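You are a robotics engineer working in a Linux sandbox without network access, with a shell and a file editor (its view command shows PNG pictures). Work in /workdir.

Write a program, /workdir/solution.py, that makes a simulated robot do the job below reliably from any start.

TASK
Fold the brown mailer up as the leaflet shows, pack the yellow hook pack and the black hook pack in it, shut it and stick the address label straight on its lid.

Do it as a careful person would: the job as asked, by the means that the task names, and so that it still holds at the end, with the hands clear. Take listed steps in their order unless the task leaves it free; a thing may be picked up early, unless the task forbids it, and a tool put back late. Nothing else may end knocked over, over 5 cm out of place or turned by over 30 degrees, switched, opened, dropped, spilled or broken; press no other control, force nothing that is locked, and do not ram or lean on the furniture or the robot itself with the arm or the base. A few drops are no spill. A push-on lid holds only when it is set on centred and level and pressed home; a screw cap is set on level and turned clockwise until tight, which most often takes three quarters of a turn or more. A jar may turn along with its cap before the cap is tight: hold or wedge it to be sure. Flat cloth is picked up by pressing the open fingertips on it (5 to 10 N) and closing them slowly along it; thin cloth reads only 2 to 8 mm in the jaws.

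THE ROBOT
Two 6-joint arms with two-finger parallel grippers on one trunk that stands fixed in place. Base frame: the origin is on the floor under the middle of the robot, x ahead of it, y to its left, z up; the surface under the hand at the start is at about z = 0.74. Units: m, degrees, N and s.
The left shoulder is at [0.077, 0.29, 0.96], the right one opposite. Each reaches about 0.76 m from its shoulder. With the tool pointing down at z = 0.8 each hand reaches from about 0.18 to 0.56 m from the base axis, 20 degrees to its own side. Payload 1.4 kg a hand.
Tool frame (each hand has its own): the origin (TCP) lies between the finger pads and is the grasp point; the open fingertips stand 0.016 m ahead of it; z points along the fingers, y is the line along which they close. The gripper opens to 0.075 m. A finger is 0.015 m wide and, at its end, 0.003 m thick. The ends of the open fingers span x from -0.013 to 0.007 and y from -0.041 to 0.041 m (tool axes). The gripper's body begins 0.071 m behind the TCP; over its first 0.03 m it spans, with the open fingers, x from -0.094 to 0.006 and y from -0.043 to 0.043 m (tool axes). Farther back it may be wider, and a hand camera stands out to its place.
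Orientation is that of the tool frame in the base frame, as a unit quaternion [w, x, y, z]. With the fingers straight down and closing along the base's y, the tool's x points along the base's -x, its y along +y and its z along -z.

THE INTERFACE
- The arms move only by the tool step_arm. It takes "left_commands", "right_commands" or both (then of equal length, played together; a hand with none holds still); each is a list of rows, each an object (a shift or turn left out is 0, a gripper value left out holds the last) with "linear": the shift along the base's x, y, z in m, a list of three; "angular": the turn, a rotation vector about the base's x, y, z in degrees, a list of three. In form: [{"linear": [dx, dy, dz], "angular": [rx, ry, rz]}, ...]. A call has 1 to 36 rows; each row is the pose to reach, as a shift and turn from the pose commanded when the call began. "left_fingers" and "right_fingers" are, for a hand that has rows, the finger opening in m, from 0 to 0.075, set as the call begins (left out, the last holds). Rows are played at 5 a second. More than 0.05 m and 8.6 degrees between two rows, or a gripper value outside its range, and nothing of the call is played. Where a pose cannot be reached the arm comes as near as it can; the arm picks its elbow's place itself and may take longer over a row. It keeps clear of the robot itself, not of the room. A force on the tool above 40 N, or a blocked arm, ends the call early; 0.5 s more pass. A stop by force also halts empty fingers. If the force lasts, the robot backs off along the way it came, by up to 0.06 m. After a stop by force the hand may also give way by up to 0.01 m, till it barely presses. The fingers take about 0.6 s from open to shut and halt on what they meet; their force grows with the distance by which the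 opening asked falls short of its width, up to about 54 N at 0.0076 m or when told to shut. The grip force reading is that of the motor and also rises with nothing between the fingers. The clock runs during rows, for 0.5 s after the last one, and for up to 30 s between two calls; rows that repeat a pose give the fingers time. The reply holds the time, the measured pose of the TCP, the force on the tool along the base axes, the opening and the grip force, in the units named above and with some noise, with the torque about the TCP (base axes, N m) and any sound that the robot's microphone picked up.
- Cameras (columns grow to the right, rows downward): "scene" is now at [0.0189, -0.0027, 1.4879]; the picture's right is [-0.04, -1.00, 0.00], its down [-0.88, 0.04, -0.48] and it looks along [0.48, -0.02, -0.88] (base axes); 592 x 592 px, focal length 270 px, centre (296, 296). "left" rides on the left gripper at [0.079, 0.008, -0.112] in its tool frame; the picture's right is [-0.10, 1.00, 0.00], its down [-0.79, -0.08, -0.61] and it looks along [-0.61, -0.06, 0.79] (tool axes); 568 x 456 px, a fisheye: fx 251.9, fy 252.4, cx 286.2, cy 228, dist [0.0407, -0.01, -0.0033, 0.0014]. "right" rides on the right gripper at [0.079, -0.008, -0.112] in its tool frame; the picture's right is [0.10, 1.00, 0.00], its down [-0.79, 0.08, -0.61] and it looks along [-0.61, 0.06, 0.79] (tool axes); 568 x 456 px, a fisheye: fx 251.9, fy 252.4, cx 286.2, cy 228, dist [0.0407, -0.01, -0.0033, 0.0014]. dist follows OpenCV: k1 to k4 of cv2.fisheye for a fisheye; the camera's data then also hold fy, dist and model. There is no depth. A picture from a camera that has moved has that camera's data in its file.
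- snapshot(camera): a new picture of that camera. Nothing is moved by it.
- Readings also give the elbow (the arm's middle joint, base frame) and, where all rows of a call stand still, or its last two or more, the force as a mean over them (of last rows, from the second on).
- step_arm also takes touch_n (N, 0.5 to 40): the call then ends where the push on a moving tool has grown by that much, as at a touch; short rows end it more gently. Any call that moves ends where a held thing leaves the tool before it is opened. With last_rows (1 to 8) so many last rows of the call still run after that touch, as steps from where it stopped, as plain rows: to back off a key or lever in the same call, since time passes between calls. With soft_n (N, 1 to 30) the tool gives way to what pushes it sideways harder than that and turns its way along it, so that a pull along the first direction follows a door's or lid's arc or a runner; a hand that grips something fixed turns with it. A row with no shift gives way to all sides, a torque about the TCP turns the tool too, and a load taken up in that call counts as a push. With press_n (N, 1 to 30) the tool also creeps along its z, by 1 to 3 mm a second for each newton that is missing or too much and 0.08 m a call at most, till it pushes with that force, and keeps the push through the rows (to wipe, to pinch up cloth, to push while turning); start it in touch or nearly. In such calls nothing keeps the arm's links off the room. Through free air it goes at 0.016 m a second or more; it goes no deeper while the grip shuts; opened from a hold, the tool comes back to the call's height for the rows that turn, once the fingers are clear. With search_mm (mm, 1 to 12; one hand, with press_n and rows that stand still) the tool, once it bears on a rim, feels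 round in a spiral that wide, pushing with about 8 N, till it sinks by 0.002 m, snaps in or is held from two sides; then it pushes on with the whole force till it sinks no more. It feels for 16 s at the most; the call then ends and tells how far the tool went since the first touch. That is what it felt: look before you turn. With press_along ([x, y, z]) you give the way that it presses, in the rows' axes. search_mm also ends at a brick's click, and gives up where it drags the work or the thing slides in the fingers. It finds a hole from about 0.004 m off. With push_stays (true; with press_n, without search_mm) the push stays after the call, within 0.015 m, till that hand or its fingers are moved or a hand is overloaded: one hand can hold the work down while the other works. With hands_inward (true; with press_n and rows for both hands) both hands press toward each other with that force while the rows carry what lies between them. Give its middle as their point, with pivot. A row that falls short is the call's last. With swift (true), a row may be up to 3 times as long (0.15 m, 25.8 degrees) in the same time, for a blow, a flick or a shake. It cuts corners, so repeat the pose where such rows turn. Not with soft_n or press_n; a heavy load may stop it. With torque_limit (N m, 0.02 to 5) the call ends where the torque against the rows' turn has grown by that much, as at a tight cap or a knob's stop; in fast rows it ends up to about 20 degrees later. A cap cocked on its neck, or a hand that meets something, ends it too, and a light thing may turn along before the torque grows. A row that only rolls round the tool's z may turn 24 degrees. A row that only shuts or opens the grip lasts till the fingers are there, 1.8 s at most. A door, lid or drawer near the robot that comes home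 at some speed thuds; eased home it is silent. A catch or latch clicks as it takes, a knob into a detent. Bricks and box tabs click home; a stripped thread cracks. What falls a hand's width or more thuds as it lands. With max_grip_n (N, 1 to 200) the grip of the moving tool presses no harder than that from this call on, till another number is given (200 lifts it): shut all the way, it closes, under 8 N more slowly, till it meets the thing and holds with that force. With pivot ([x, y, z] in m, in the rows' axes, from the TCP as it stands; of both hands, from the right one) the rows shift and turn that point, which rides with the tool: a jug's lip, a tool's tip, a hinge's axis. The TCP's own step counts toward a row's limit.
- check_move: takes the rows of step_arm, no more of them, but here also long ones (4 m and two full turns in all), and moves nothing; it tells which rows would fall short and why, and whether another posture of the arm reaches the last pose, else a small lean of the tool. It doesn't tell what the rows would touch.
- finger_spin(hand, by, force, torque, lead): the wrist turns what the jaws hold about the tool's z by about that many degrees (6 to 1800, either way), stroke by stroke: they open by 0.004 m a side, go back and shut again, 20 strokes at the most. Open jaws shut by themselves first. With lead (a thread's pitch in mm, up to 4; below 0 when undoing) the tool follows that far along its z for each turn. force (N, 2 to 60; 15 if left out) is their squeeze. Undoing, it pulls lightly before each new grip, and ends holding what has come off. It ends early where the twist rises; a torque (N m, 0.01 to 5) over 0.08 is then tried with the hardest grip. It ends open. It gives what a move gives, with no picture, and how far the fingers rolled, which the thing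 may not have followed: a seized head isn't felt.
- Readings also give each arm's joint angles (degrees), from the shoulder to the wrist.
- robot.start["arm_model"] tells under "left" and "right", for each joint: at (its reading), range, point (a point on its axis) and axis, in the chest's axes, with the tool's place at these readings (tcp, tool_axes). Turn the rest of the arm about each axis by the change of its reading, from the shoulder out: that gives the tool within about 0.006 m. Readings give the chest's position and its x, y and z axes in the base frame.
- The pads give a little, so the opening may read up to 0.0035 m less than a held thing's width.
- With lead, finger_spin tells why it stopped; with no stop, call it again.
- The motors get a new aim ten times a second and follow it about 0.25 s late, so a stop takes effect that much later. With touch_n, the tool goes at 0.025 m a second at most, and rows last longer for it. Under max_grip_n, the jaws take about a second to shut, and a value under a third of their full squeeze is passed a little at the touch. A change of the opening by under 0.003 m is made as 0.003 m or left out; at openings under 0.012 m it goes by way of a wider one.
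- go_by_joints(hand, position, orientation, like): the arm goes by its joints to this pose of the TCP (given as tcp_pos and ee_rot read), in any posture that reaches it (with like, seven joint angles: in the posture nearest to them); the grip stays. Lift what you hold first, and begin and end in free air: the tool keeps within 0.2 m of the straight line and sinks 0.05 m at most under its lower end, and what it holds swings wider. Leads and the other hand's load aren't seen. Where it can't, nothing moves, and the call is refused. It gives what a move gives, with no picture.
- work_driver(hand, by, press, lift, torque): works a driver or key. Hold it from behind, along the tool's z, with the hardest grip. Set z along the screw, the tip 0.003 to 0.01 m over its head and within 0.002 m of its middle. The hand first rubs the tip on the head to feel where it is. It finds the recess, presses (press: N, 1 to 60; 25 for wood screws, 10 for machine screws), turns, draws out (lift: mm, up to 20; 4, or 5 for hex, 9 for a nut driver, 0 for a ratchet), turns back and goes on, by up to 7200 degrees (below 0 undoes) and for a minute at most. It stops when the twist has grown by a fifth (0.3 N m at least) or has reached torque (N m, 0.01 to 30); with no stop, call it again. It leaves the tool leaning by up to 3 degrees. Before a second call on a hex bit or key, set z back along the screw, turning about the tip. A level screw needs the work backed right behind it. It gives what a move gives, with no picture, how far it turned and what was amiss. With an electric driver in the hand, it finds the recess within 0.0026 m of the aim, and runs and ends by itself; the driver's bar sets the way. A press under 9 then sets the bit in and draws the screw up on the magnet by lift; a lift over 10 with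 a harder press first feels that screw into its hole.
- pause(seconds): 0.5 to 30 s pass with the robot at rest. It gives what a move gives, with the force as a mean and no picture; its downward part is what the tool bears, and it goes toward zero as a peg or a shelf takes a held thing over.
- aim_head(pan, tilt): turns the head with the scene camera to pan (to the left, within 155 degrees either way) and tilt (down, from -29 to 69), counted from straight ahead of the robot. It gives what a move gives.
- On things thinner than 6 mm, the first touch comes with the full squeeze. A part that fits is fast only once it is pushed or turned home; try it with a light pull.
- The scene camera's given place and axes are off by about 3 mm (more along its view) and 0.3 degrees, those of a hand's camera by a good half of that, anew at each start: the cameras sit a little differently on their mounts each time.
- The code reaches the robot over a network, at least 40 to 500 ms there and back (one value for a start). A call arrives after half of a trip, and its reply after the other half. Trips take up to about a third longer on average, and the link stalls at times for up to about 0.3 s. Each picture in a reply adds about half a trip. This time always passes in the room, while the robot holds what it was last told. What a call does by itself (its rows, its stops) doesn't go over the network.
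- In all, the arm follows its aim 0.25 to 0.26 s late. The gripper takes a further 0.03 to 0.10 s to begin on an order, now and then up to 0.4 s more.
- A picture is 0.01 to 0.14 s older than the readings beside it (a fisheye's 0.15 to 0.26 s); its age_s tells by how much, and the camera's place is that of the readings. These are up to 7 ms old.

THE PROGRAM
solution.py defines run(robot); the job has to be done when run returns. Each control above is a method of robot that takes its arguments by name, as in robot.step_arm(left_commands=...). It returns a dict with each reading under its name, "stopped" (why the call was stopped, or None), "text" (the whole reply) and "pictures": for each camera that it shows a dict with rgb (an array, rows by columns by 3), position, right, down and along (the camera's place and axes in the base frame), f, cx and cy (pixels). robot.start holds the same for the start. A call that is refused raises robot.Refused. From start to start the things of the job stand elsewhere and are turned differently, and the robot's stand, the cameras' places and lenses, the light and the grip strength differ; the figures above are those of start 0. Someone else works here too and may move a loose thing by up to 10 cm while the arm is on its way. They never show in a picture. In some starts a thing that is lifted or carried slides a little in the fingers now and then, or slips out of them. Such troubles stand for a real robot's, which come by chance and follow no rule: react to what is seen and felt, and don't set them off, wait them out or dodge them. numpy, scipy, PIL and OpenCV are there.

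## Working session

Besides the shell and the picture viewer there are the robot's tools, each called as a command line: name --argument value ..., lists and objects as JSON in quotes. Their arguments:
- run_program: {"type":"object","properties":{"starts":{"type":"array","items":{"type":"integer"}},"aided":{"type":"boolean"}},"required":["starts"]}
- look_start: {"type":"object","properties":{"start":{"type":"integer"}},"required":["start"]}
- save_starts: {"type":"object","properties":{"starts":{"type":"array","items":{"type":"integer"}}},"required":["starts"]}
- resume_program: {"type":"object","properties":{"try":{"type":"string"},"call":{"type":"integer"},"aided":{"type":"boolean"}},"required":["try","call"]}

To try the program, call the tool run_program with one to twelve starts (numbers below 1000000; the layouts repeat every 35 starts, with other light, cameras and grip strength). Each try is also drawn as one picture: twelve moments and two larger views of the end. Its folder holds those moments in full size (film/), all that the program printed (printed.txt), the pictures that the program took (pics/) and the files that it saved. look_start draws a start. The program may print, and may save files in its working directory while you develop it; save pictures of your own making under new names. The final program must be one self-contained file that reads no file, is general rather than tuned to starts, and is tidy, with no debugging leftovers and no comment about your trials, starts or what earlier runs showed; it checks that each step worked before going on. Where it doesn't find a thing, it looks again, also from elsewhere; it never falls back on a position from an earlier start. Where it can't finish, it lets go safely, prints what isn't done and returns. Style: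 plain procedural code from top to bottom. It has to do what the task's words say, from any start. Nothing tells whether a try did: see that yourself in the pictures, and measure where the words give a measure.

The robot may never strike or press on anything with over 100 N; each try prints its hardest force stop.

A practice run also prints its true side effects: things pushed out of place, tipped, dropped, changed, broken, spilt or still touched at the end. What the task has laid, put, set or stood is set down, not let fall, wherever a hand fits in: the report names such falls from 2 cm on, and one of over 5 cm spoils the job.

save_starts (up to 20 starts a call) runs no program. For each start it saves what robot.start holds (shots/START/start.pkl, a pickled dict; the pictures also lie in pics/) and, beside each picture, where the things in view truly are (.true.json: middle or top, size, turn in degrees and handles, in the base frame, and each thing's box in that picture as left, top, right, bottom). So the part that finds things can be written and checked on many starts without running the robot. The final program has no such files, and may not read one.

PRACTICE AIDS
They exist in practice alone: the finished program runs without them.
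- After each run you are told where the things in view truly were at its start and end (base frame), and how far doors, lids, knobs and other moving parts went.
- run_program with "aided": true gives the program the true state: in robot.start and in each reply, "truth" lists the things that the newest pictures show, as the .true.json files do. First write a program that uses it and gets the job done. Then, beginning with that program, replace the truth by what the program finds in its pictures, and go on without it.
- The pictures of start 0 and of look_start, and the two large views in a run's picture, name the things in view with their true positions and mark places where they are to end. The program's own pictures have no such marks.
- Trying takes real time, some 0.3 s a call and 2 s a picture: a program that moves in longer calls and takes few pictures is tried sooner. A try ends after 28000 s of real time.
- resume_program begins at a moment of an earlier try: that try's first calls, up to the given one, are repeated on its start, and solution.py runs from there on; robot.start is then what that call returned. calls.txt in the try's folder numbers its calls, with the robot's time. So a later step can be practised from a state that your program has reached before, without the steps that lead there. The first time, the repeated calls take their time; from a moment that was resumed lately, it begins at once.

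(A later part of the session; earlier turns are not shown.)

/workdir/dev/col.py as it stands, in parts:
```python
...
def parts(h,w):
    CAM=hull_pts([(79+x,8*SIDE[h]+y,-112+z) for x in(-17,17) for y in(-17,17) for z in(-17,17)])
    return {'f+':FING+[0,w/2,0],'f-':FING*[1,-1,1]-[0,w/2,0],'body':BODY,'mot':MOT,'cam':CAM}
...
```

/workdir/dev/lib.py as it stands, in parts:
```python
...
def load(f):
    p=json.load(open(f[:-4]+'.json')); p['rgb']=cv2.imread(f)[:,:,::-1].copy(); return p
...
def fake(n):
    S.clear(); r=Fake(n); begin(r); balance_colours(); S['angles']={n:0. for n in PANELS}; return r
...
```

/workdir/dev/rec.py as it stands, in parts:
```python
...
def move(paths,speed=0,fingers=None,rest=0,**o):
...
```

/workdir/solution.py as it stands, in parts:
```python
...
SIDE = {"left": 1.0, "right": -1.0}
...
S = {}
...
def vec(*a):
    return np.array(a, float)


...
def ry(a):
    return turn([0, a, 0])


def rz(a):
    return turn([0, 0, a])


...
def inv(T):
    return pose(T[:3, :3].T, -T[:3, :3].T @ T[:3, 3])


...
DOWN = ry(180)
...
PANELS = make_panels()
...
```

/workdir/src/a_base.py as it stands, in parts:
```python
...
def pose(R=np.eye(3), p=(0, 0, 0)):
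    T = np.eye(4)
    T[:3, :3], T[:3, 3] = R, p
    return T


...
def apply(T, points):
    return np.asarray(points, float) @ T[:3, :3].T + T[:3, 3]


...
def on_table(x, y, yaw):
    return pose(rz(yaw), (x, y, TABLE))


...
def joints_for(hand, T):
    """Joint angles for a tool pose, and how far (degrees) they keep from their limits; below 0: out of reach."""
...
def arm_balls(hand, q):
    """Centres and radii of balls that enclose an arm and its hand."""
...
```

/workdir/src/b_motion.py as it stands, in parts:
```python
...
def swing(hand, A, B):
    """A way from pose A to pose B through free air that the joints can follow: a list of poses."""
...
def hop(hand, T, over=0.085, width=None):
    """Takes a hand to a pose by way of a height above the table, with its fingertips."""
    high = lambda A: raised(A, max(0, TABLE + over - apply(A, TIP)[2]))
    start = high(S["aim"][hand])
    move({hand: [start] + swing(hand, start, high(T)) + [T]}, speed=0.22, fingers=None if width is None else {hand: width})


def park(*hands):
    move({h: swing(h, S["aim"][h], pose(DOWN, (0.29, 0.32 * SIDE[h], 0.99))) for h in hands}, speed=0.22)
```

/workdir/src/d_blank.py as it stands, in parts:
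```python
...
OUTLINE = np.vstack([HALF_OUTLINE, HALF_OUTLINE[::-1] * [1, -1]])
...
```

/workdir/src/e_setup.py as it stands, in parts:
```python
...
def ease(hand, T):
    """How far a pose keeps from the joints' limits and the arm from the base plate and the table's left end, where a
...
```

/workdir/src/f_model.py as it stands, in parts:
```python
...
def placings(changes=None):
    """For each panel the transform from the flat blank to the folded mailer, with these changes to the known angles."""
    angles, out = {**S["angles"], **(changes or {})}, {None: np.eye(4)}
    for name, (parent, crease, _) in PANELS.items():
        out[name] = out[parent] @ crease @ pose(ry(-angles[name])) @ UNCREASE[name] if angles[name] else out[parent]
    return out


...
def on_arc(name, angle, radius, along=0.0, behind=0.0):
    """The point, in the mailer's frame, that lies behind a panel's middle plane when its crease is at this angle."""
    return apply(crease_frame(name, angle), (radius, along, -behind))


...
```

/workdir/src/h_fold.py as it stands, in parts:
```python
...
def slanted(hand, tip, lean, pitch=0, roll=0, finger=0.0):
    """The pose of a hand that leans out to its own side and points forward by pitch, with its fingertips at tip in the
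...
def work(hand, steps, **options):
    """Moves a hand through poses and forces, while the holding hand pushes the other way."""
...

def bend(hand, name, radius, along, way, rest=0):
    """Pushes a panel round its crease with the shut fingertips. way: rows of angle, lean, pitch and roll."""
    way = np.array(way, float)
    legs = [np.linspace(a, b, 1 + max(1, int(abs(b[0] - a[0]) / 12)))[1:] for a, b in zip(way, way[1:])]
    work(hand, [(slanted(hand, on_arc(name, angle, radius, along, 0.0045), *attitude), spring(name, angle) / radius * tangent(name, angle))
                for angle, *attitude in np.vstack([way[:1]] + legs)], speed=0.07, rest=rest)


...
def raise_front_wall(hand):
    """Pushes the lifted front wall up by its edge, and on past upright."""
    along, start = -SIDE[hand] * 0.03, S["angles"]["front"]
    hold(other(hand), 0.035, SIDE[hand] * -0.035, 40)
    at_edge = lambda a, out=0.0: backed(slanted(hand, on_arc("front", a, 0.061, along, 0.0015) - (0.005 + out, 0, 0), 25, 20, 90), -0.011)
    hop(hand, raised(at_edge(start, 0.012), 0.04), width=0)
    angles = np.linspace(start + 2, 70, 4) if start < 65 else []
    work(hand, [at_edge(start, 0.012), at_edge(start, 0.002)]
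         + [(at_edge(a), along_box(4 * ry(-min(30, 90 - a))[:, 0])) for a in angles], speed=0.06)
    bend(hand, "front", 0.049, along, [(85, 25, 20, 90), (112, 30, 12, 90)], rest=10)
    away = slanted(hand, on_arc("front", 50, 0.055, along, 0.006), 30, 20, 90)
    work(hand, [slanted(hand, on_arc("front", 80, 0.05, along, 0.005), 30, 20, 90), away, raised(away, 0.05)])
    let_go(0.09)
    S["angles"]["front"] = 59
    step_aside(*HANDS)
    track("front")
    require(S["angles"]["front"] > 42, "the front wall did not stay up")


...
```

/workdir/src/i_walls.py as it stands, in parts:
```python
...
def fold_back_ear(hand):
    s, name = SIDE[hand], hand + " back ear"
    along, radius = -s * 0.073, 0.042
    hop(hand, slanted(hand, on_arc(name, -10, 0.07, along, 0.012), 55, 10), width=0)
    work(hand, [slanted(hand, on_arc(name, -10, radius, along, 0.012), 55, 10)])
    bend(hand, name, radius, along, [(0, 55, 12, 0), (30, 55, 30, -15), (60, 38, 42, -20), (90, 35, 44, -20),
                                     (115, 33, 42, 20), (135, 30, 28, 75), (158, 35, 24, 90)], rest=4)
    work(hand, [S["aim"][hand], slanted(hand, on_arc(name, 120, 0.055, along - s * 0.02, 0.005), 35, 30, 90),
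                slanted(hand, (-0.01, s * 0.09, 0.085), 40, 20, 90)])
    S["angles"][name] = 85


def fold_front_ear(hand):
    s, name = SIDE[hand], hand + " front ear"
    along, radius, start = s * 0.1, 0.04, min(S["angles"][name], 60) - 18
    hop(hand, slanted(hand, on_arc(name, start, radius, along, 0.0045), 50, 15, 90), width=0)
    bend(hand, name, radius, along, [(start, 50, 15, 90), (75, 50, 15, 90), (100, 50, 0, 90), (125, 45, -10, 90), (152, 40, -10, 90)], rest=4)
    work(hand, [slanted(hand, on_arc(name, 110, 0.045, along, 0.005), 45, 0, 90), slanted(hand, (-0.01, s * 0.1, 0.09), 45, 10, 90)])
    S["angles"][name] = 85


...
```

```bash
cd /workdir; python3 - <<'E'
import json,cv2,numpy as np
d=json.load(open('shots/0/pics/000_scene.true.json'))
for t in d['things']: print({k:v for k,v in t.items() if k not in('box',)}) if not t['name'].startswith('brown mailer:') or 'front wall' in t['name'] else None
ims=[cv2.resize(cv2.imread(f'shots/{n}/pics/000_scene.png')[40:440,:],(296,200),interpolation=cv2.INTER_AREA) for n in range(35)]
cv2.imwrite('dev/m.png',np.vstack([np.hstack(ims[i:i+5]) for i in range(0,35,5)]))
E
cat dev/tab.py; python3 dev/tab.py | cut -c1-170
```

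```text
{'name': 'brown mailer', 'centre': [0.391, 0.018, 0.741], 'size': [0.176, 0.113, 0.003], 'yaw': -100.0, 'tilt': 0, 'foot_top_z': [0.74, 0.743]}
{'name': 'hook pack', 'centre': [0.32, 0.259, 0.749], 'size': [0.072, 0.048, 0.018], 'yaw': -74.0, 'tilt': 0, 'foot_top_z': [0.74, 0.758]}
{'name': 'brown mailer inside', 'top': [0.395, 0.017, 0.743], 'size': [0.132, 0.086], 'yaw': -100.0}
{'name': 'hook pack', 'centre': [0.467, 0.33, 0.749], 'size': [0.072, 0.048, 0.018], 'yaw': 12.0, 'tilt': 0, 'foot_top_z': [0.74, 0.758]}
{'name': 'address label', 'centre': [0.5, -0.372, 0.815], 'size': [0.06, 0.085, 0.0], 'yaw': -109.0, 'tilt': 0, 'foot_top_z': [0.814, 0.816]}
{'name': 'brown mailer right front ear', 'centre': [0.287, -0.075, 0.741], 'handles': [[0.288, -0.095, 0.741]], 'moves': 'turns', 'axis': [-0.98, 0.18, 0.0], 'pivot': [0.29, -0.05, 0.741], 'now': -0.0, 'shut_open': [90.0, 0.0]}
{'name': 'brown mailer right outer wall', 'centre': [0.37, -0.099, 0.741], 'moves': 'turns', 'axis': [-0.98, 0.18, 0.0], 'pivot': [0.375, -0.069, 0.741], 'now': -0.0, 'shut_open': [90.0, 0.0]}
{'name': 'brown mailer right wall top', 'centre': [0.364, -0.133, 0.741], 'moves': 'turns', 'axis': [-0.98, 0.18, 0.0], 'pivot': [0.364, -0.129, 0.741], 'now': 0.0, 'shut_open': [90.0, 0.0]}
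{'name': 'brown mailer right inner wall', 'centre': [0.358, -0.165, 0.741], 'handles': [[0.354, -0.187, 0.741]], 'moves': 'turns', 'axis': [-0.98, 0.18, 0.0], 'pivot': [0.363, -0.136, 0.741], 'now': 0.0, 'shut_open': [90.0, 0.0]}
{'name': 'brown mailer front wall', 'centre': [0.306, 0.033, 0.741], 'moves': 'turns', 'axis': [0.18, 0.98, 0.0], 'pivot': [0.336, 0.028, 0.741], 'now': 0.0, 'shut_open': [90.0, 0.0]}
{'name': 'brown mailer right back ear', 'centre': [0.456, -0.106, 0.741], 'handles': [[0.448, -0.124, 0.741]], 'moves': 'turns', 'axis': [-0.98, 0.18, 0.0], 'pivot': [0.462, -0.082, 0.741], 'now': 0.0, 'shut_open': [90.0, 0.0]}
{'name': 'brown mailer left front ear', 'centre': [0.327, 0.141, 0.741], 'handles': [[0.334, 0.16, 0.741]], 'moves': 'turns', 'axis': [0.98, -0.18, 0.0], 'pivot': [0.32, 0.117, 0.741], 'now': -0.0, 'shut_open': [90.0, 0.0]}
{'name': 'brown mailer back wall', 'centre': [0.477, 0.002, 0.741], 'moves': 'turns', 'axis': [-0.18, -0.98, 0.0], 'pivot': [0.447, 0.008, 0.741], 'now': -0.0, 'shut_open': [90.0, 0.0]}
{'name': 'brown mailer left outer wall', 'centre': [0.413, 0.135, 0.741], 'moves': 'turns', 'axis': [0.98, -0.18, 0.0], 'pivot': [0.407, 0.105, 0.741], 'now': -0.0, 'shut_open': [90.0, 0.0]}
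{'name': 'brown mailer left wall top', 'centre': [0.419, 0.168, 0.741], 'moves': 'turns', 'axis': [0.98, -0.18, 0.0], 'pivot': [0.418, 0.165, 0.741], 'now': 0.0, 'shut_open': [90.0, 0.0]}
{'name': 'brown mailer left inner wall', 'centre': [0.425, 0.201, 0.741], 'handles': [[0.429, 0.223, 0.741]], 'moves': 'turns', 'axis': [0.98, -0.18, 0.0], 'pivot': [0.419, 0.171, 0.741], 'now': 0.0, 'shut_open': [90.0, 0.0]}
import json,pickle
import numpy as np
for s in range(35):
    th={}
    packs=[]
    for c in ['scene','right','left']:
        d=json.load(open(f'shots/{s}/pics/000_{c}.true.json'))
        for t in d['things']:
            if t['name']=='hook pack':
                k=(tuple(t['centre']),t['yaw'],tuple(t['size']))
                if k not in packs: packs.append(k)
            else: th[t['name']]=t
    m=th.get('brown mailer');l=th.get('address label')
    others=[k for k in th if not k.startswith('brown mailer') and k!='address label']
    print(s,m['centre'][:3],m['size'],m['yaw'],'| L',l and (l['centre'],l['yaw'],l['size']),'| P',[(p[0][:2],p[1]) for p in packs],set(p[2] for p in packs),others, [k for k in th if 'lid' in k or 'flap' in k])
0 [0.391, 0.018, 0.741] [0.176, 0.113, 0.003] -100.0 | L ([0.5, -0.372, 0.815], -109.0, [0.06, 0.085, 0.0]) | P [((0.32, 0.259), -74.0), ((0.467, 0.33), 12.0)] {(0.072, 0
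1 [0.445, 0.027, 0.741] [0.176, 0.113, 0.003] -107.0 | L ([0.652, -0.274, 0.815], -115.0, [0.06, 0.085, 0.0]) | P [((0.612, 0.18), -153.0), ((0.561, 0.351), -29.0)] {(0.0
2 [0.365, 0.083, 0.741] [0.176, 0.113, 0.003] -81.0 | L ([0.52, -0.214, 0.815], -106.0, [0.06, 0.085, 0.0]) | P [((0.601, 0.335), 17.0), ((0.483, 0.345), -138.0)] {(0.072
3 [0.372, 0.139, 0.741] [0.176, 0.113, 0.003] -87.0 | L ([0.433, -0.264, 0.815], -69.0, [0.06, 0.085, 0.0]) | P [((0.673, 0.357), -72.0), ((0.563, 0.449), 26.0)] {(0.072,
4 [0.382, 0.228, 0.741] [0.176, 0.113, 0.003] -59.0 | L ([0.713, 0.163, 0.815], -23.0, [0.06, 0.085, 0.0]) | P [((0.224, 0.516), -63.0), ((0.327, 0.571), 138.0)] {(0.072,
5 [0.356, 0.132, 0.741] [0.176, 0.113, 0.003] -109.0 | L ([0.47, -0.232, 0.815], -75.0, [0.06, 0.085, 0.0]) | P [((0.597, 0.316), -113.0), ((0.588, 0.46), 126.0)] {(0.072
6 [0.371, 0.12, 0.741] [0.176, 0.113, 0.003] -87.0 | L ([0.449, -0.262, 0.815], -112.0, [0.06, 0.085, 0.0]) | P [((0.458, 0.401), 123.0), ((0.565, 0.474), -147.0)] {(0.07
7 [0.339, 0.011, 0.741] [0.176, 0.113, 0.003] -110.0 | L ([0.555, -0.267, 0.815], -111.0, [0.06, 0.085, 0.0]) | P [((0.362, 0.328), -90.0), ((0.536, 0.249), -139.0)] {(0.
8 [0.413, 0.07, 0.741] [0.176, 0.113, 0.003] -105.0 | L ([0.528, -0.227, 0.815], -123.0, [0.06, 0.085, 0.0]) | P [((0.641, 0.34), 74.0), ((0.439, 0.402), -108.0)] {(0.072
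9 [0.455, -0.007, 0.741] [0.176, 0.113, 0.003] -69.0 | L ([0.483, -0.344, 0.815], -80.0, [0.06, 0.085, 0.0]) | P [((0.431, 0.382), -49.0), ((0.652, 0.26), -69.0)] {(0.072
10 [0.387, -0.006, 0.741] [0.176, 0.113, 0.003] -98.0 | L ([0.479, -0.384, 0.815], -68.0, [0.06, 0.085, 0.0]) | P [((0.483, 0.263), -147.0), ((0.627, 0.205), 174.0)] {(0.
11 [0.4, 0.099, 0.741] [0.176, 0.113, 0.003] -111.0 | L ([0.568, -0.244, 0.815], -72.0, [0.06, 0.085, 0.0]) | P [((0.636, 0.42), -126.0), ((0.602, 0.313), 17.0)] {(0.072,
12 [0.339, 0.091, 0.741] [0.176, 0.113, 0.003] -107.0 | L ([0.459, -0.292, 0.815], -115.0, [0.06, 0.085, 0.0]) | P [((0.424, 0.48), -37.0), ((0.628, 0.285), 89.0)] {(0.07
13 [0.393, 0.082, 0.741] [0.176, 0.113, 0.003] -71.0 | L ([0.488, -0.229, 0.815], -96.0, [0.06, 0.085, 0.0]) | P [((0.425, 0.384), 31.0), ((0.548, 0.405), 73.0)] {(0.072,
14 [0.334, 0.061, 0.741] [0.176, 0.113, 0.003] -82.0 | L ([0.42, -0.266, 0.815], -68.0, [0.06, 0.085, 0.0]) | P [((0.456, 0.395), -156.0), ((0.573, 0.374), 42.0)] {(0.072
15 [0.276, 0.243, 0.741] [0.176, 0.113, 0.003] -47.0 | L ([0.644, 0.094, 0.815], -24.0, [0.06, 0.085, 0.0]) | P [((0.327, 0.56), -3.0), ((0.146, 0.635), -13.0)] {(0.072, 
16 [0.349, 0.091, 0.741] [0.176, 0.113, 0.003] -104.0 | L ([0.53, -0.203, 0.815], -120.0, [0.06, 0.085, 0.0]) | P [((0.459, 0.537), -46.0), ((0.418, 0.435), -163.0)] {(0.
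17 [0.419, 0.225, 0.741] [0.176, 0.113, 0.003] -116.0 | L ([0.451, -0.24, 0.815], -80.0, [0.06, 0.085, 0.0]) | P [((0.633, 0.481), -162.0), ((0.624, 0.381), -148.0)] {(0.
18 [0.351, -0.008, 0.741] [0.176, 0.113, 0.003] -89.0 | L ([0.568, -0.334, 0.815], -93.0, [0.06, 0.085, 0.0]) | P [((0.413, 0.27), -13.0), ((0.496, 0.403), 151.0)] {(0.07
19 [0.53, 0.067, 0.741] [0.176, 0.113, 0.003] 42.0 | L ([0.5, -0.232, 0.815], -91.0, [0.06, 0.085, 0.0]) | P [((0.52, 0.397), -172.0), ((0.66, 0.462), 56.0)] {(0.072, 0.0
20 [0.418, 0.057, 0.741] [0.176, 0.113, 0.003] -72.0 | L ([0.532, -0.386, 0.815], -98.0, [0.06, 0.085, 0.0]) | P [((0.698, 0.345), 32.0), ((0.557, 0.371), -17.0)] {(0.072
21 [0.356, -0.037, 0.741] [0.176, 0.113, 0.003] -67.0 | L ([0.483, -0.331, 0.815], -60.0, [0.06, 0.085, 0.0]) | P [((0.572, 0.334), -75.0), ((0.373, 0.225), 40.0)] {(0.07
22 [0.334, 0.077, 0.741] [0.176, 0.113, 0.003] -96.0 | L ([0.493, -0.192, 0.815], -65.0, [0.06, 0.085, 0.0]) | P [((0.489, 0.459), 159.0), ((0.664, 0.387), -30.0)] {(0.07
23 [0.352, 0.132, 0.741] [0.176, 0.113, 0.003] -105.0 | L ([0.526, -0.177, 0.815], -56.0, [0.06, 0.085, 0.0]) | P [((0.538, 0.402), -176.0), ((0.531, 0.29), -11.0)] {(0.0
24 [0.443, 0.115, 0.741] [0.176, 0.113, 0.003] -96.0 | L ([0.526, -0.129, 0.815], -125.0, [0.06, 0.085, 0.0]) | P [((0.363, 0.473), 132.0), ((0.577, 0.348), -6.0)] {(0.07
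25 [0.361, -0.016, 0.741] [0.176, 0.113, 0.003] -125.0 | L ([0.462, -0.335, 0.815], -85.0, [0.06, 0.085, 0.0]) | P [((0.488, 0.393), -124.0), ((0.572, 0.28), -7.0)] {(0.0
26 [0.315, 0.178, 0.741] [0.176, 0.113, 0.003] -107.0 | L ([0.538, -0.2, 0.815], -118.0, [0.06, 0.085, 0.0]) | P [((0.556, 0.42), 167.0), ((0.528, 0.318), -173.0)] {(0.07
27 [0.408, 0.392, 0.741] [0.176, 0.113, 0.003] -106.0 | L ([0.719, 0.129, 0.815], -11.0, [0.06, 0.085, 0.0]) | P [((0.184, 0.468), 26.0), ((0.119, 0.631), -55.0)] {(0.072
28 [0.325, 0.025, 0.741] [0.176, 0.113, 0.003] -84.0 | L ([0.423, -0.358, 0.815], -94.0, [0.06, 0.085, 0.0]) | P [((0.329, 0.347), 163.0), ((0.5, 0.25), 18.0)] {(0.072, 0
29 [0.306, 0.116, 0.741] [0.176, 0.113, 0.003] -110.0 | L ([0.484, -0.265, 0.815], -88.0, [0.06, 0.085, 0.0]) | P [((0.556, 0.311), 33.0), ((0.516, 0.41), -118.0)] {(0.07
30 [0.448, 0.0, 0.741] [0.176, 0.113, 0.003] -82.0 | L ([0.657, -0.324, 0.815], -108.0, [0.06, 0.085, 0.0]) | P [((0.547, 0.375), 49.0), ((0.572, 0.248), 103.0)] {(0.072,
31 [0.286, 0.006, 0.741] [0.176, 0.113, 0.003] -82.0 | L ([0.501, -0.338, 0.815], -86.0, [0.06, 0.085, 0.0]) | P [((0.355, 0.332), 17.0), ((0.572, 0.168), 81.0)] {(0.072,
32 [0.297, 0.084, 0.741] [0.176, 0.113, 0.003] -82.0 | L ([0.448, -0.272, 0.815], -123.0, [0.06, 0.085, 0.0]) | P [((0.408, 0.446), -120.0), ((0.569, 0.3), -19.0)] {(0.07
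33 [0.314, 0.05, 0.741] [0.176, 0.113, 0.003] -96.0 | L ([0.334, -0.346, 0.815], -56.0, [0.06, 0.085, 0.0]) | P [((0.34, 0.413), -6.0), ((0.549, 0.283), -3.0)] {(0.072, 0
34 [0.422, 0.076, 0.741] [0.176, 0.113, 0.003] -115.0 | L ([0.527, -0.223, 0.815], -129.0, [0.06, 0.085, 0.0]) | P [((0.342, 0.418), -77.0), ((0.638, 0.291), 46.0)] {(0.0
```

View /workdir/dev/m.png

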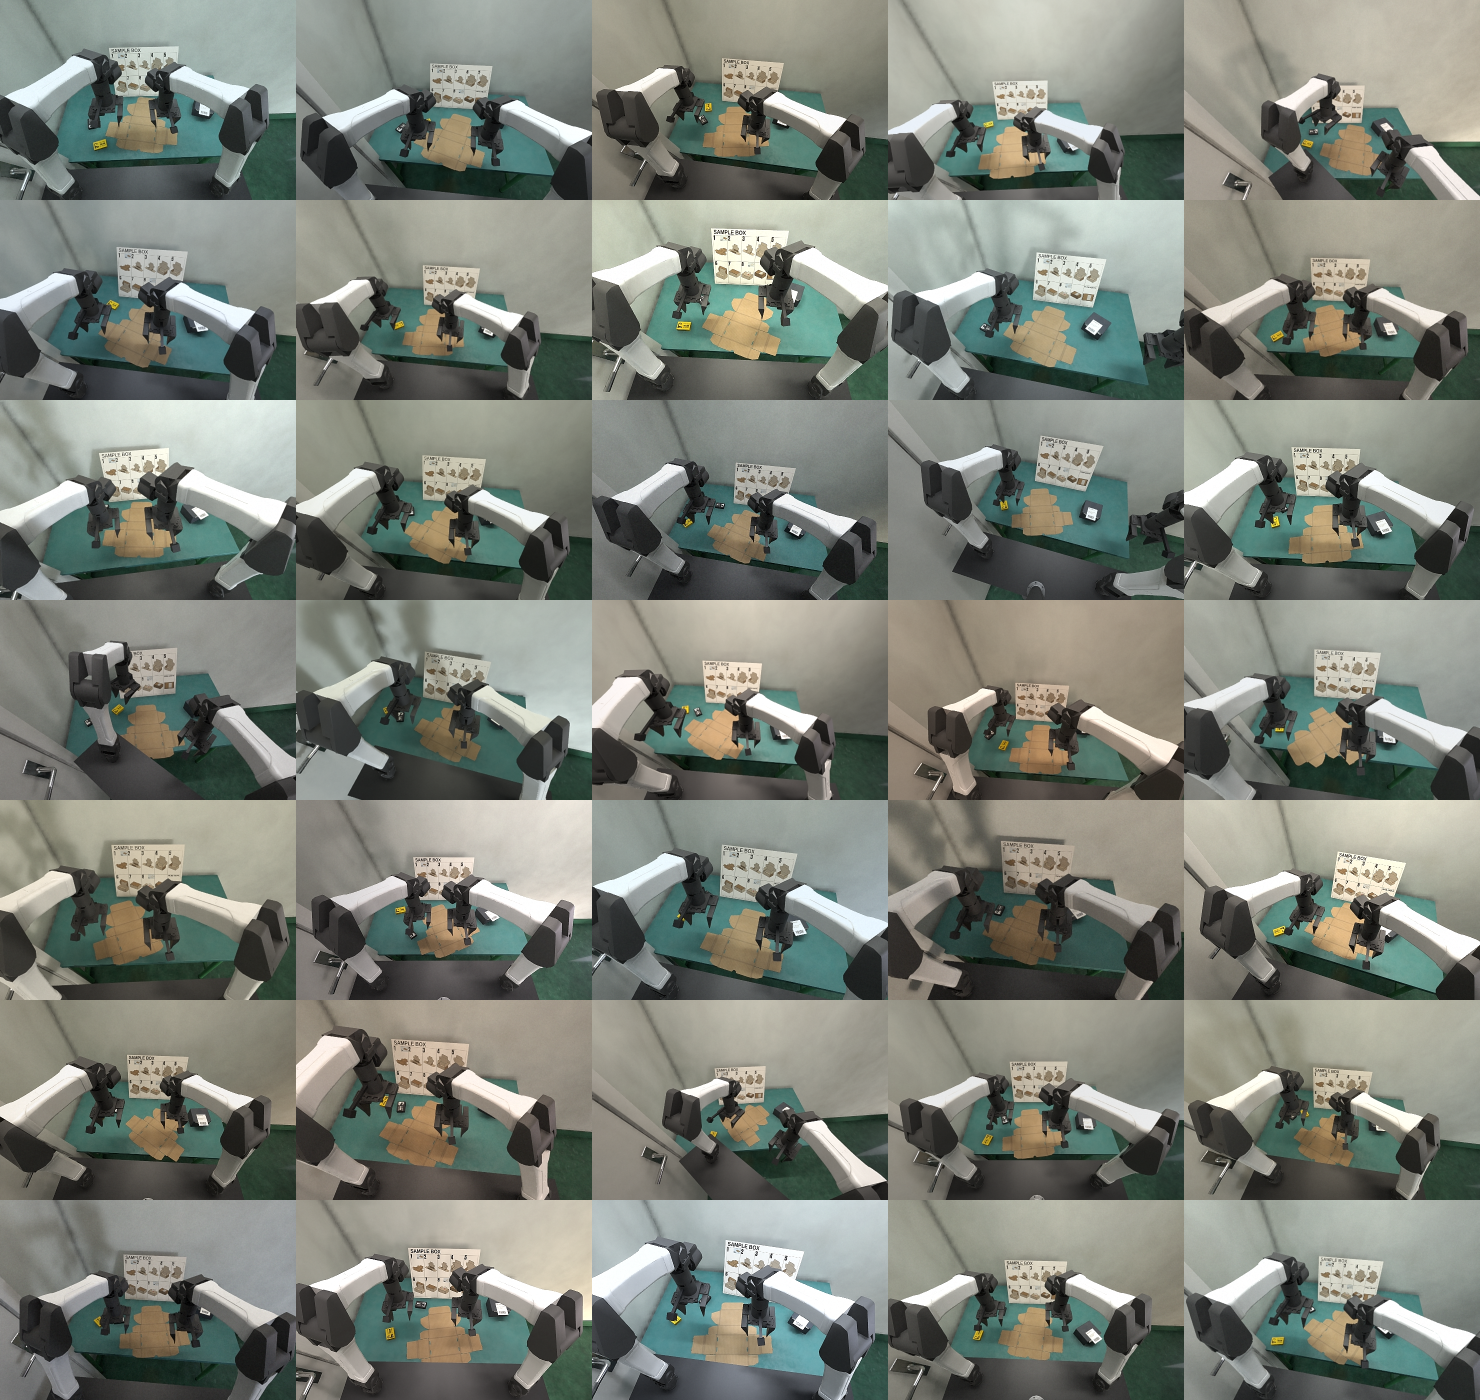

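```bash
cd /workdir; cat > dev/t_park.py <<'E'
exec(open('/workdir/dev/lib.py').read())
r=fake(0); S['table']=on_table(0.556,-0.01,0); S['table size']=vec(.33,.55)
eye=vec(0.019,0,1.488)
def hidden(hand,q,P):
    c,rad=arm_balls(hand,q); d=P-eye; d/=np.linalg.norm(d,axis=1,keepdims=True)
    v=c-eye; t=d@v.T; dist2=(v*v).sum(1)[None]-t*t
    return (dist2<(1.1*rad[None])**2).any(1)
g=lambda xs,ys:np.array([(x,y,0.75) for x in xs for y in ys])
A=g(np.arange(.28,.72,.02),np.arange(0,.56,.02)); B=g(np.arange(.08,.38,.02),np.arange(.44,.68,.02))
res=[]
for x in np.arange(.15,.46,.05):
  for y in (0,.1,.2,.26,.32,.36):
    for z in np.arange(.87,1.3,.06):
      for pitch in (0,20,40,60,75):
        T=pose(rz(np.degrees(np.arctan2(y-.3,x-.06)))@ry(-pitch)@DOWN,(x,y,z)); e=ease('left',T)
        if e>5:
            q=joints_for('left',T)[0]; res.append((hidden('left',q,A).mean(),hidden('left',q,B).mean(),x,y,z,pitch,e,*q))
res=np.array(res); np.set_printoptions(precision=2)
print(res[np.argsort(res[:,0]+0.05*res[:,1])][:8]); print(res[np.argsort(res[:,1]+0.05*res[:,0])][:6])
for p in (0,20,40):
  m=res[res[:,5]==p]; print(p,m[np.argsort(m[:,0]+0.05*m[:,1])][:2])
q=joints_for('left',pose(DOWN,(.29,.32,.99)))[0]; print(hidden('left',q,A).mean(),hidden('left',q,B).mean())
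E
python3 dev/t_park.py
```

```text
[[  0.     0.17   0.2    0.32   1.23  60.     7.    -8.13 -40.72  79.72  81.    90.    -0.  ]
 [  0.     0.17   0.3    0.36   1.23  75.    15.99 -14.04 -41.21 100.7   45.52  90.     0.  ]
 [  0.     0.17   0.2    0.36   1.29  75.    16.82 -23.2  -41.49  75.31  71.18  90.    -0.  ]
 [  0.     0.17   0.2    0.36   1.23  60.     8.74 -23.2  -39.58  80.32  79.26  90.    -0.  ]
 [  0.     0.18   0.25   0.32   1.29  75.    23.13  -6.01 -37.77  77.89  64.87  90.     0.  ]
 [  0.     0.18   0.25   0.36   1.29  75.    17.26 -17.53 -36.87  78.25  63.62  90.     0.  ]
 [  0.     0.19   0.25   0.36   1.23  75.    17.26 -17.53 -48.2   99.97  53.23  90.     0.  ]
 [  0.     0.19   0.35   0.36   1.17  75.    14.67 -11.69 -40.13 117.32  27.82  90.    -0.  ]]
[[  0.     0.17   0.2    0.32   1.23  60.     7.    -8.13 -40.72  79.72  81.    90.    -0.  ]
 [  0.     0.17   0.2    0.36   1.23  60.     8.74 -23.2  -39.58  80.32  79.26  90.    -0.  ]
 [  0.     0.17   0.2    0.36   1.29  75.    16.82 -23.2  -41.49  75.31  71.18  90.    -0.  ]
 [  0.     0.17   0.3    0.36   1.23  75.    15.99 -14.04 -41.21 100.7   45.52  90.     0.  ]
 [  0.     0.18   0.25   0.32   1.29  75.    23.13  -6.01 -37.77  77.89  64.87  90.     0.  ]
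 [  0.     0.18   0.25   0.36   1.29  75.    17.26 -17.53 -36.87  78.25  63.62  90.     0.  ]]
0 [[  0.1    0.96   0.15   0.32   0.93   0.    15.46 -12.53 -30.89 138.34  72.54  90.     0.  ]
 [  0.12   0.83   0.35   0.36   0.99   0.     8.28 -11.69  15.01  85.27  79.72  90.     0.  ]]
20 [[  0.03   0.69   0.2    0.36   1.05  20.     5.25 -23.2  -31.42 110.44  80.98  90.    -0.  ]
 [  0.04   0.54   0.3    0.36   1.05  20.     6.3  -14.04 -12.03  99.05  72.98  90.     0.  ]]
40 [[  0.     0.35   0.3    0.32   1.17  40.     8.72  -4.76 -18.61  79.33  79.28  90.    -0.  ]
 [  0.     0.36   0.25   0.36   1.11  40.    10.67 -17.53 -34.24 103.16  71.08  90.    -0.  ]]
0.2225705329153605 0.7692307692307693
```

```bash
cd /workdir; cat dev/t_low.py; cat dev/t_map2.py; cat dev/col.py | head -40
```

```text
exec(open('/workdir/dev/col.py').read().split("if __name__")[0].replace('step=0.003','step=0.006'))
PP=pickle.load(open('dev/poses.pkl','rb')); ims=[]
import functools
PT=functools.lru_cache(None)(lambda h,w:np.vstack(list(parts(h,w).values())))
for sel in (lambda n:'front_wall' in n.split('>')[0],lambda n:n.split('>')[0] in('lift_lid','raise_back_wall','fold_side'),lambda n:n.split('>')[0] not in('lift_lid','raise_back_wall','fold_side','lift_front_wall','raise_front_wall')):
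    H=np.full((130,180),1.0)
    for r in PP['right']:
        if not sel(r[0]): continue
        P=apply(r[2],PT(r[1],round(r[4],2))); i=np.round((0.35-P[:,0])/0.005).astype(int); j=np.round((0.45-P[:,1])/0.005).astype(int)
        ok=(i>=0)&(i<130)&(j>=0)&(j<180); np.minimum.at(H,(i[ok],j[ok]),P[ok,2])
        if P[:,2].min()<-0.001: print(r[0],r[1],'%.0f'%(P[:,2].min()*1000),end='; ')
    im=np.full((130,180,3),255); im[H<0.085]=(120,160,255); im[H<0.028]=(255,80,80); im=cv2.resize(im.astype(np.uint8),None,fx=3,fy=3,interpolation=0)
    cv2.polylines(im,[np.round(np.c_[(0.45-OUTLINE[:,1]),(0.35-OUTLINE[:,0])]/0.005*3).astype(np.int32)],True,(0,0,0))
    for t in range(-4,5): cv2.line(im,(270+60*t,0),(270+60*t,390),(200,200,200)); cv2.line(im,(0,210+60*t),(540,210+60*t),(200,200,200))
    ims.append(im)
montage(ims,3)
exec(open('/workdir/dev/lib.py').read())
R=pickle.load(open('dev/poses.pkl','rb'))['right']
def why(h,T):
    q,m=joints_for(h,T); d=np.r_[q-LIMITS[:,0],LIMITS[:,1]-q]; i=d.argmin()
    return ('far' if d[i]>m+1e-6 else 'q%d%s'%(i%6+1,'-+'[i//6]))
for a in sys.argv[1:]:
    B=on_table(*[float(v) for v in a.split(',')]); g={}
    for i,r in enumerate(R):
        m=joints_for(r[1],B@r[2])[1]; k='.'.join(r[0].split('>')[1:-1][-2:])+':'+r[1][0]
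        if m<g.get(k,(6,))[0]: g[k]=(m,i,why(r[1],B@r[2]))
    print(a,' | '.join('%s %.0f #%d %s'%(k,*v) for k,v in g.items()))
exec(open('/workdir/dev/lib.py').read())
import re
from scipy.spatial import cKDTree
def hull_pts(P,step=0.003):
    from scipy.spatial import ConvexHull
    P=np.array(P,float)/1000; H=ConvexHull(P); out=[]
    for s in H.simplices:
        a,b,c=P[s]; n=int(max(np.linalg.norm(b-a),np.linalg.norm(c-a),np.linalg.norm(c-b))/step)+1
        for i in range(n+1):
            for j in range(n+1-i): out.append(a+(b-a)*i/n+(c-a)*j/n)
    out=np.array(out); _,k=np.unique(np.round(out/step*1.5),axis=0,return_index=True); return out[k]
FING=hull_pts([(7,0,16),(-4,0,16),(7,3,16),(-4,3,16),(7,8,-10),(-45,0,-17),(-45,5,-17),(-90,0,-40),(-90,5,-40),(7,25,-52),(7,0,-71),(7,25,-71),(-90,0,-71),(-90,10,-71)])
BODY=hull_pts([(x,y,z) for x in(-94,6) for y in(-43,43) for z in(-71,-101)])
MOT=hull_pts([(-44+30*np.cos(a),30*np.sin(a),z) for a in np.arange(0,6.28,.5) for z in(-101,-190)])
def parts(h,w):
    CAM=hull_pts([(79+x,8*SIDE[h]+y,-112+z) for x in(-17,17) for y in(-17,17) for z in(-17,17)])
    return {'f+':FING+[0,w/2,0],'f-':FING*[1,-1,1]-[0,w/2,0],'body':BODY,'mot':MOT,'cam':CAM}
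if __name__=='__main__':
  d=pickle.load(open('runs/014_start0/col.pkl','rb'))
  res=[];free=[]
  for L,Lr,wl,wr,Ts,txt in d:
    m=re.search(r'\(row (\d+): the arm would meet the other',txt)
    pl={k:cKDTree(apply(Lr,v)) for k,v in parts('left',wl).items()}; pr=parts('right',wr)
    def dist(T):
        return min((t.query(apply(T,v))[0].min()*1000,a,b) for a,t in pl.items() for b,v in pr.items())
    if m:
        i=int(m.group(1))-3
        if i<1: continue
        res.append((round(dist(Ts[i-1])[0]),round(dist(Ts[i])[0]),*dist(Ts[i])[1:],wl,wr))
    elif 'every' in txt: free.append(round(dist(Ts[-1])[0]))
  for r in sorted(res,key=lambda r:(r[2],r[3],r[0])): print(*r,end=' | ')
  print(sorted(free))
```

```bash
cd /workdir; python3 dev/rec.py; cat > dev/t_low2.py <<'E'
exec(open('/workdir/dev/col.py').read().split("if __name__")[0].replace('step=0.003','step=0.006'))
PP=pickle.load(open('dev/poses.pkl','rb'))
import functools
PT=functools.lru_cache(None)(lambda h,w:np.vstack(list(parts(h,w).values())))
g={}
for i,r in enumerate(PP['right']):
    P=apply(r[2],PT(r[1],round(r[4],2))); P=P[P[:,2]<float(sys.argv[1])]
    if not len(P): continue
    d=np.array([-cv2.pointPolygonTest(OUTLINE.astype(np.float32),(float(x),float(y)),True) for x,y,_ in P[::3]]); k=d.argmax()
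    if d[k]>float(sys.argv[2]) and (len(sys.argv)<4 or r[1]=='right'): print(i,r[0][-40:],r[1][0],'%.0f'%(d[k]*1000),np.round(P[::3][k]*1000))
E
python3 dev/t_low2.py 0.023 0.012
```

```text
291
3 lift_front_wall>flick>move r 17 [ -84. -155.   22.]
4 lift_front_wall>flick>move r 20 [ -78. -158.   21.]
5 lift_front_wall>flick>work>move r 20 [ -80. -158.   21.]
6 lift_front_wall>flick>work>move r 13 [ -78. -151.   21.]
12 lift_front_wall>work>move r 23 [ -85. -161.   22.]
13 lift_front_wall>work>move r 34 [ -89. -172.   18.]
14 lift_front_wall>work>move r 17 [ -79. -155.   21.]
33 raise_front_wall>work>move r 23 [-141.  -32.   21.]
34 raise_front_wall>work>move r 13 [-131.  -32.   21.]
51 lift_lid>move l 23 [130. 137.  23.]
68 raise_back_wall>go>move l 84 [ 90. 290.  22.]
69 raise_back_wall>work>move l 28 [ 77. 221.  23.]
78 raise_back_wall>work>move l 18 [ 65. 225.  17.]
85 fold_side>fold_back_ear>hop>move l 37 [ 89. 175.  21.]
86 fold_side>fold_back_ear>work>move l 16 [ 71. 158.  22.]
94 fold_side>fold_back_ear>bend>work>move l 30 [-107.  167.   23.]
95 fold_side>fold_back_ear>bend>work>move l 37 [-89. 175.  19.]
116 fold_side>right_back_wall>go>move l 86 [ 81. 296.  23.]
117 fold_side>right_back_wall>work>move l 21 [ 70. 222.  22.]
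119 fold_side>right_back_wall>work>move l 13 [ 60. 223.  18.]
120 fold_side>right_back_wall>work>move l 81 [ 71. 295.  22.]
121 fold_side>roll_side>hop>move l 21 [-34. 237.  22.]
123 fold_side>roll_side>move l 20 [-42. 236.  22.]
124 fold_side>roll_side>move l 117 [-151.  274.   16.]
146 fold_side>fold_back_ear>hop>move r 33 [  88. -171.   22.]
153 fold_side>fold_back_ear>bend>work>move r 27 [-118. -159.   22.]
154 fold_side>fold_back_ear>bend>work>move r 20 [-119. -147.   23.]
155 fold_side>fold_back_ear>bend>work>move r 34 [-114. -169.   19.]
156 fold_side>fold_back_ear>bend>work>move r 43 [ -97. -181.   23.]
175 fold_side>roll_side>hop>move r 21 [ -34. -237.   22.]
177 fold_side>roll_side>move r 19 [ -40. -235.   22.]
178 fold_side>roll_side>move r 117 [-151. -274.   16.]
```

```bash
cd /workdir; python3 dev/t_low2.py 0.078 0.05 r | awk '{print}' | cut -c1-90
```

```text
17 lift_front_wall>work>move r 51 [-101. -199.   75.]
18 lift_front_wall>work>move r 52 [-102. -207.   73.]
33 raise_front_wall>work>move r 81 [-198.  -46.   77.]
34 raise_front_wall>work>move r 71 [-188.  -46.   77.]
35 raise_front_wall>work>move r 66 [-184.  -68.   74.]
50 lift_lid>move r 72 [-122. -213.   73.]
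67 raise_back_wall>hold>move r 75 [-124. -220.   78.]
82 fold_side>hold_front_wall>pinch>move r 60 [-111. -198.   74.]
146 fold_side>fold_back_ear>hop>move r 131 [ 169. -270.   68.]
147 fold_side>fold_back_ear>work>move r 115 [ 165. -243.   64.]
148 fold_side>fold_back_ear>bend>work>move r 104 [ 149. -246.   68.]
149 fold_side>fold_back_ear>bend>work>move r 85 [ 126. -253.   70.]
150 fold_side>fold_back_ear>bend>work>move r 68 [ 104. -256.   69.]
151 fold_side>fold_back_ear>bend>work>move r 63 [-114. -200.   67.]
152 fold_side>fold_back_ear>bend>work>move r 61 [-126. -193.   45.]
153 fold_side>fold_back_ear>bend>work>move r 55 [-137. -179.   42.]
156 fold_side>fold_back_ear>bend>work>move r 51 [-102. -190.   29.]
161 fold_side>fold_front_ear>hop>move r 80 [ -65. -295.   68.]
162 fold_side>fold_front_ear>bend>work>move r 78 [ -59. -293.   67.]
163 fold_side>fold_front_ear>bend>work>move r 77 [ -53. -292.   63.]
164 fold_side>fold_front_ear>bend>work>move r 69 [ -24. -285.   72.]
165 fold_side>fold_front_ear>bend>work>move r 61 [ -18. -277.   73.]
166 fold_side>fold_front_ear>bend>work>move r 53 [  -3. -269.   76.]
175 fold_side>roll_side>hop>move r 165 [-162. -336.   58.]
177 fold_side>roll_side>move r 154 [-164. -319.   49.]
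178 fold_side>roll_side>move r 139 [-164. -294.   41.]
179 fold_side>roll_side>work>move r 137 [-159. -298.   57.]
180 fold_side>roll_side>work>move r 120 [-134. -301.   74.]
181 fold_side>roll_side>work>move r 81 [-118. -258.   78.]
182 fold_side>roll_side>work>move r 80 [-104. -275.   77.]
183 fold_side>roll_side>work>move r 57 [-104. -230.   75.]
184 fold_side>roll_side>work>move r 56 [-106. -196.   74.]
191 fold_side>roll_side>work>move r 54 [-170. -110.   57.]
```

```bash
cd /workdir; cat dev/t_col.py | head -50; python3 - <<'E'
import re
def sub(f,a,b,n=1):
    s=open(f).read(); assert s.count(a)>=1,(f,a); open(f,'w').write(s.replace(a,b) if n==0 else s.replace(a,b,n))
sub('src/b_motion.py','''def park(*hands):
    move({h: swing(h, S["aim"][h], pose(DOWN, (0.29, 0.32 * SIDE[h], 0.99))) for h in hands}, speed=0.22)''','''def park(*hands):
    """Raises the hands out of the scene camera's view of the table."""
    move({h: swing(h, S["aim"][h], pose(ry(-55) @ DOWN, (0.3, 0.32 * SIDE[h], 1.19))) for h in hands}, speed=0.22)''')
sub('src/h_fold.py','''def bend(hand, name, radius, along, way, rest=0):
    """Pushes a panel round its crease with the shut fingertips. way: rows of angle, lean, pitch and roll."""''','''def bend(hand, name, radius, way, rest=0):
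    """Pushes a panel round its crease with the shut fingertips.
    way: rows of the angle, the place along the crease, and the hand's lean, pitch and roll."""''')
sub('src/h_fold.py','for angle, *attitude in np.vstack','for angle, along, *attitude in np.vstack')
sub('src/h_fold.py','bend(hand, "front", 0.049, along, [(85, 25, 20, 90), (112, 30, 12, 90)], rest=10)','bend(hand, "front", 0.049, [(85, along, 25, 20, 90), (112, along, 30, 12, 90)], rest=10)')
sub('src/i_walls.py','''    along, radius = -s * 0.073, 0.042
    hop(hand, slanted(hand, on_arc(name, -10, 0.07, along, 0.012), 55, 10), width=0)
    work(hand, [slanted(hand, on_arc(name, -10, radius, along, 0.012), 55, 10)])
    bend(hand, name, radius, along, [(0, 55, 12, 0), (30, 55, 30, -15), (60, 38, 42, -20), (90, 35, 44, -20),
                                     (115, 33, 42, 20), (135, 30, 28, 75), (158, 35, 24, 90)], rest=4)
    work(hand, [S["aim"][hand], slanted(hand, on_arc(name, 120, 0.055, along - s * 0.02, 0.005), 35, 30, 90),''','''    high, low, radius = -s * 0.088, -s * 0.073, 0.042
    hop(hand, slanted(hand, on_arc(name, -10, 0.072, high, 0.012), 42, 12), width=0)
    work(hand, [slanted(hand, on_arc(name, -10, radius, high, 0.012), 42, 12)])
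    bend(hand, name, radius, [(0, high, 42, 16, 0), (30, high, 45, 34, -15), (60, (high + low) / 2, 38, 42, -20), (90, low, 35, 44, -20),
                              (115, low, 33, 42, 20), (135, low, 30, 28, 75), (158, low, 35, 24, 90)], rest=4)
    work(hand, [S["aim"][hand], slanted(hand, on_arc(name, 120, 0.055, low - s * 0.02, 0.005), 35, 30, 90),''')
sub('src/i_walls.py','''bend(hand, name, radius, along, [(start, 50, 15, 90), (75, 50, 15, 90), (100, 50, 0, 90), (125, 45, -10, 90), (152, 40, -10, 90)], rest=4)''',
'''bend(hand, name, radius, [(angle, along, lean, pitch, 90) for angle, lean, pitch in (
        (start, 50, 15), (75, 50, 15), (100, 50, 0), (125, 45, -10), (152, 40, -10))], rest=4)''')
E
python3 dev/rec.py; cat > dev/t_c2.py <<'E'
exec(open('/workdir/dev/col.py').read().split("if __name__")[0])
R=pickle.load(open('dev/poses.pkl','rb'))['right']
for i,r in enumerate(R):
    if 'back_ear' in r[0] and r[1]=='right':
        P=apply(r[2],np.vstack(list(parts(r[1],r[4]).values()))); S['angles']=r[5]; out=''
        for back in (80,92):
            pl=placings({'back':back}); d=1
            for n in ('lid','right wing','back'):
                Q=apply(inv(pl[n]),P); c=PANELS[n][2][::2,:2].astype(np.float32); Q=Q[np.abs(Q[:,2])<0.03]
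                if len(Q): d=min(d,min(np.hypot(max(0,-cv2.pointPolygonTest(c,(float(x),float(y)),True)),max(0,abs(z-.0015)-.0015)) for x,y,z in Q[::2]))
            out+=' %.0f'%(d*1000)
        L=P[(P[:,2]<0.08)&(P[:,1]<-0.16)]
        print(i,out,'umax %.0f vmin %.0f'%(L[:,0].max()*1000,L[:,1].min()*1000) if len(L) else '',end=' | ')
E
python3 dev/t_c2.py
```

```text
exec(open('/workdir/dev/lib.py').read())
import json
for s in range(0,35):
    st=pickle.load(open(f'shots/{s}/start.pkl','rb')); p=prep(dict(st['pictures']['scene'])); p['pose']=camera_pose(p)
    b=find_blank(p)
    tr=[t for t in json.load(open(f'shots/{s}/pics/000_scene.true.json'))['things'] if t['name']=='brown mailer']
    b=on_table(*tr[0]['centre'][:2],tr[0]['yaw']+90) if tr else b
    v=plan_view(p,b,np.arange(-.2,.35,.004),np.arange(-.3,.3,.004)).reshape(-1,3); r=redness(v)
    card=np.median(v[r>0.05],0); tab=np.median(v[r<-0.08],0)
    im=p['smooth']; white=np.median(im[(im.sum(-1)>np.percentile(im.sum(-1),97))],0); plate=np.median(im[430:450,200:260].reshape(-1,3),0); floor=np.median(im[530:580,400:450].reshape(-1,3),0)
    print(s,'card',card,'%.3f'%redness(card),'tab',tab,'%.3f'%redness(tab),'white',white,'%.3f'%redness(white),'plate',plate,'%.3f'%redness(plate),'floor',floor, st['pictures']['scene']['f'], st.get('head pan, tilt'))
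291
146  52 52 umax 150 vmin -256 | 147  23 23 umax 145 vmin -226 | 148  25 25 umax 118 vmin -229 | 149  35 31 umax 102 vmin -238 | 150  39 37 umax 86 vmin -240 | 151  37 33 umax 72 vmin -231 | 152  35 28 umax 53 vmin -221 | 153  30 19 umax 34 vmin -211 | 154  24 13 umax 27 vmin -200 | 155  21 0 umax 7 vmin -182 | 156  1000 1 umax -14 vmin -196 | 157  1000 20 umax 2 vmin -211 | 158  16 3 umax 45 vmin -208 | 159  1000 1000 umax 1 vmin -212 | 160  1000 1000  | 
```

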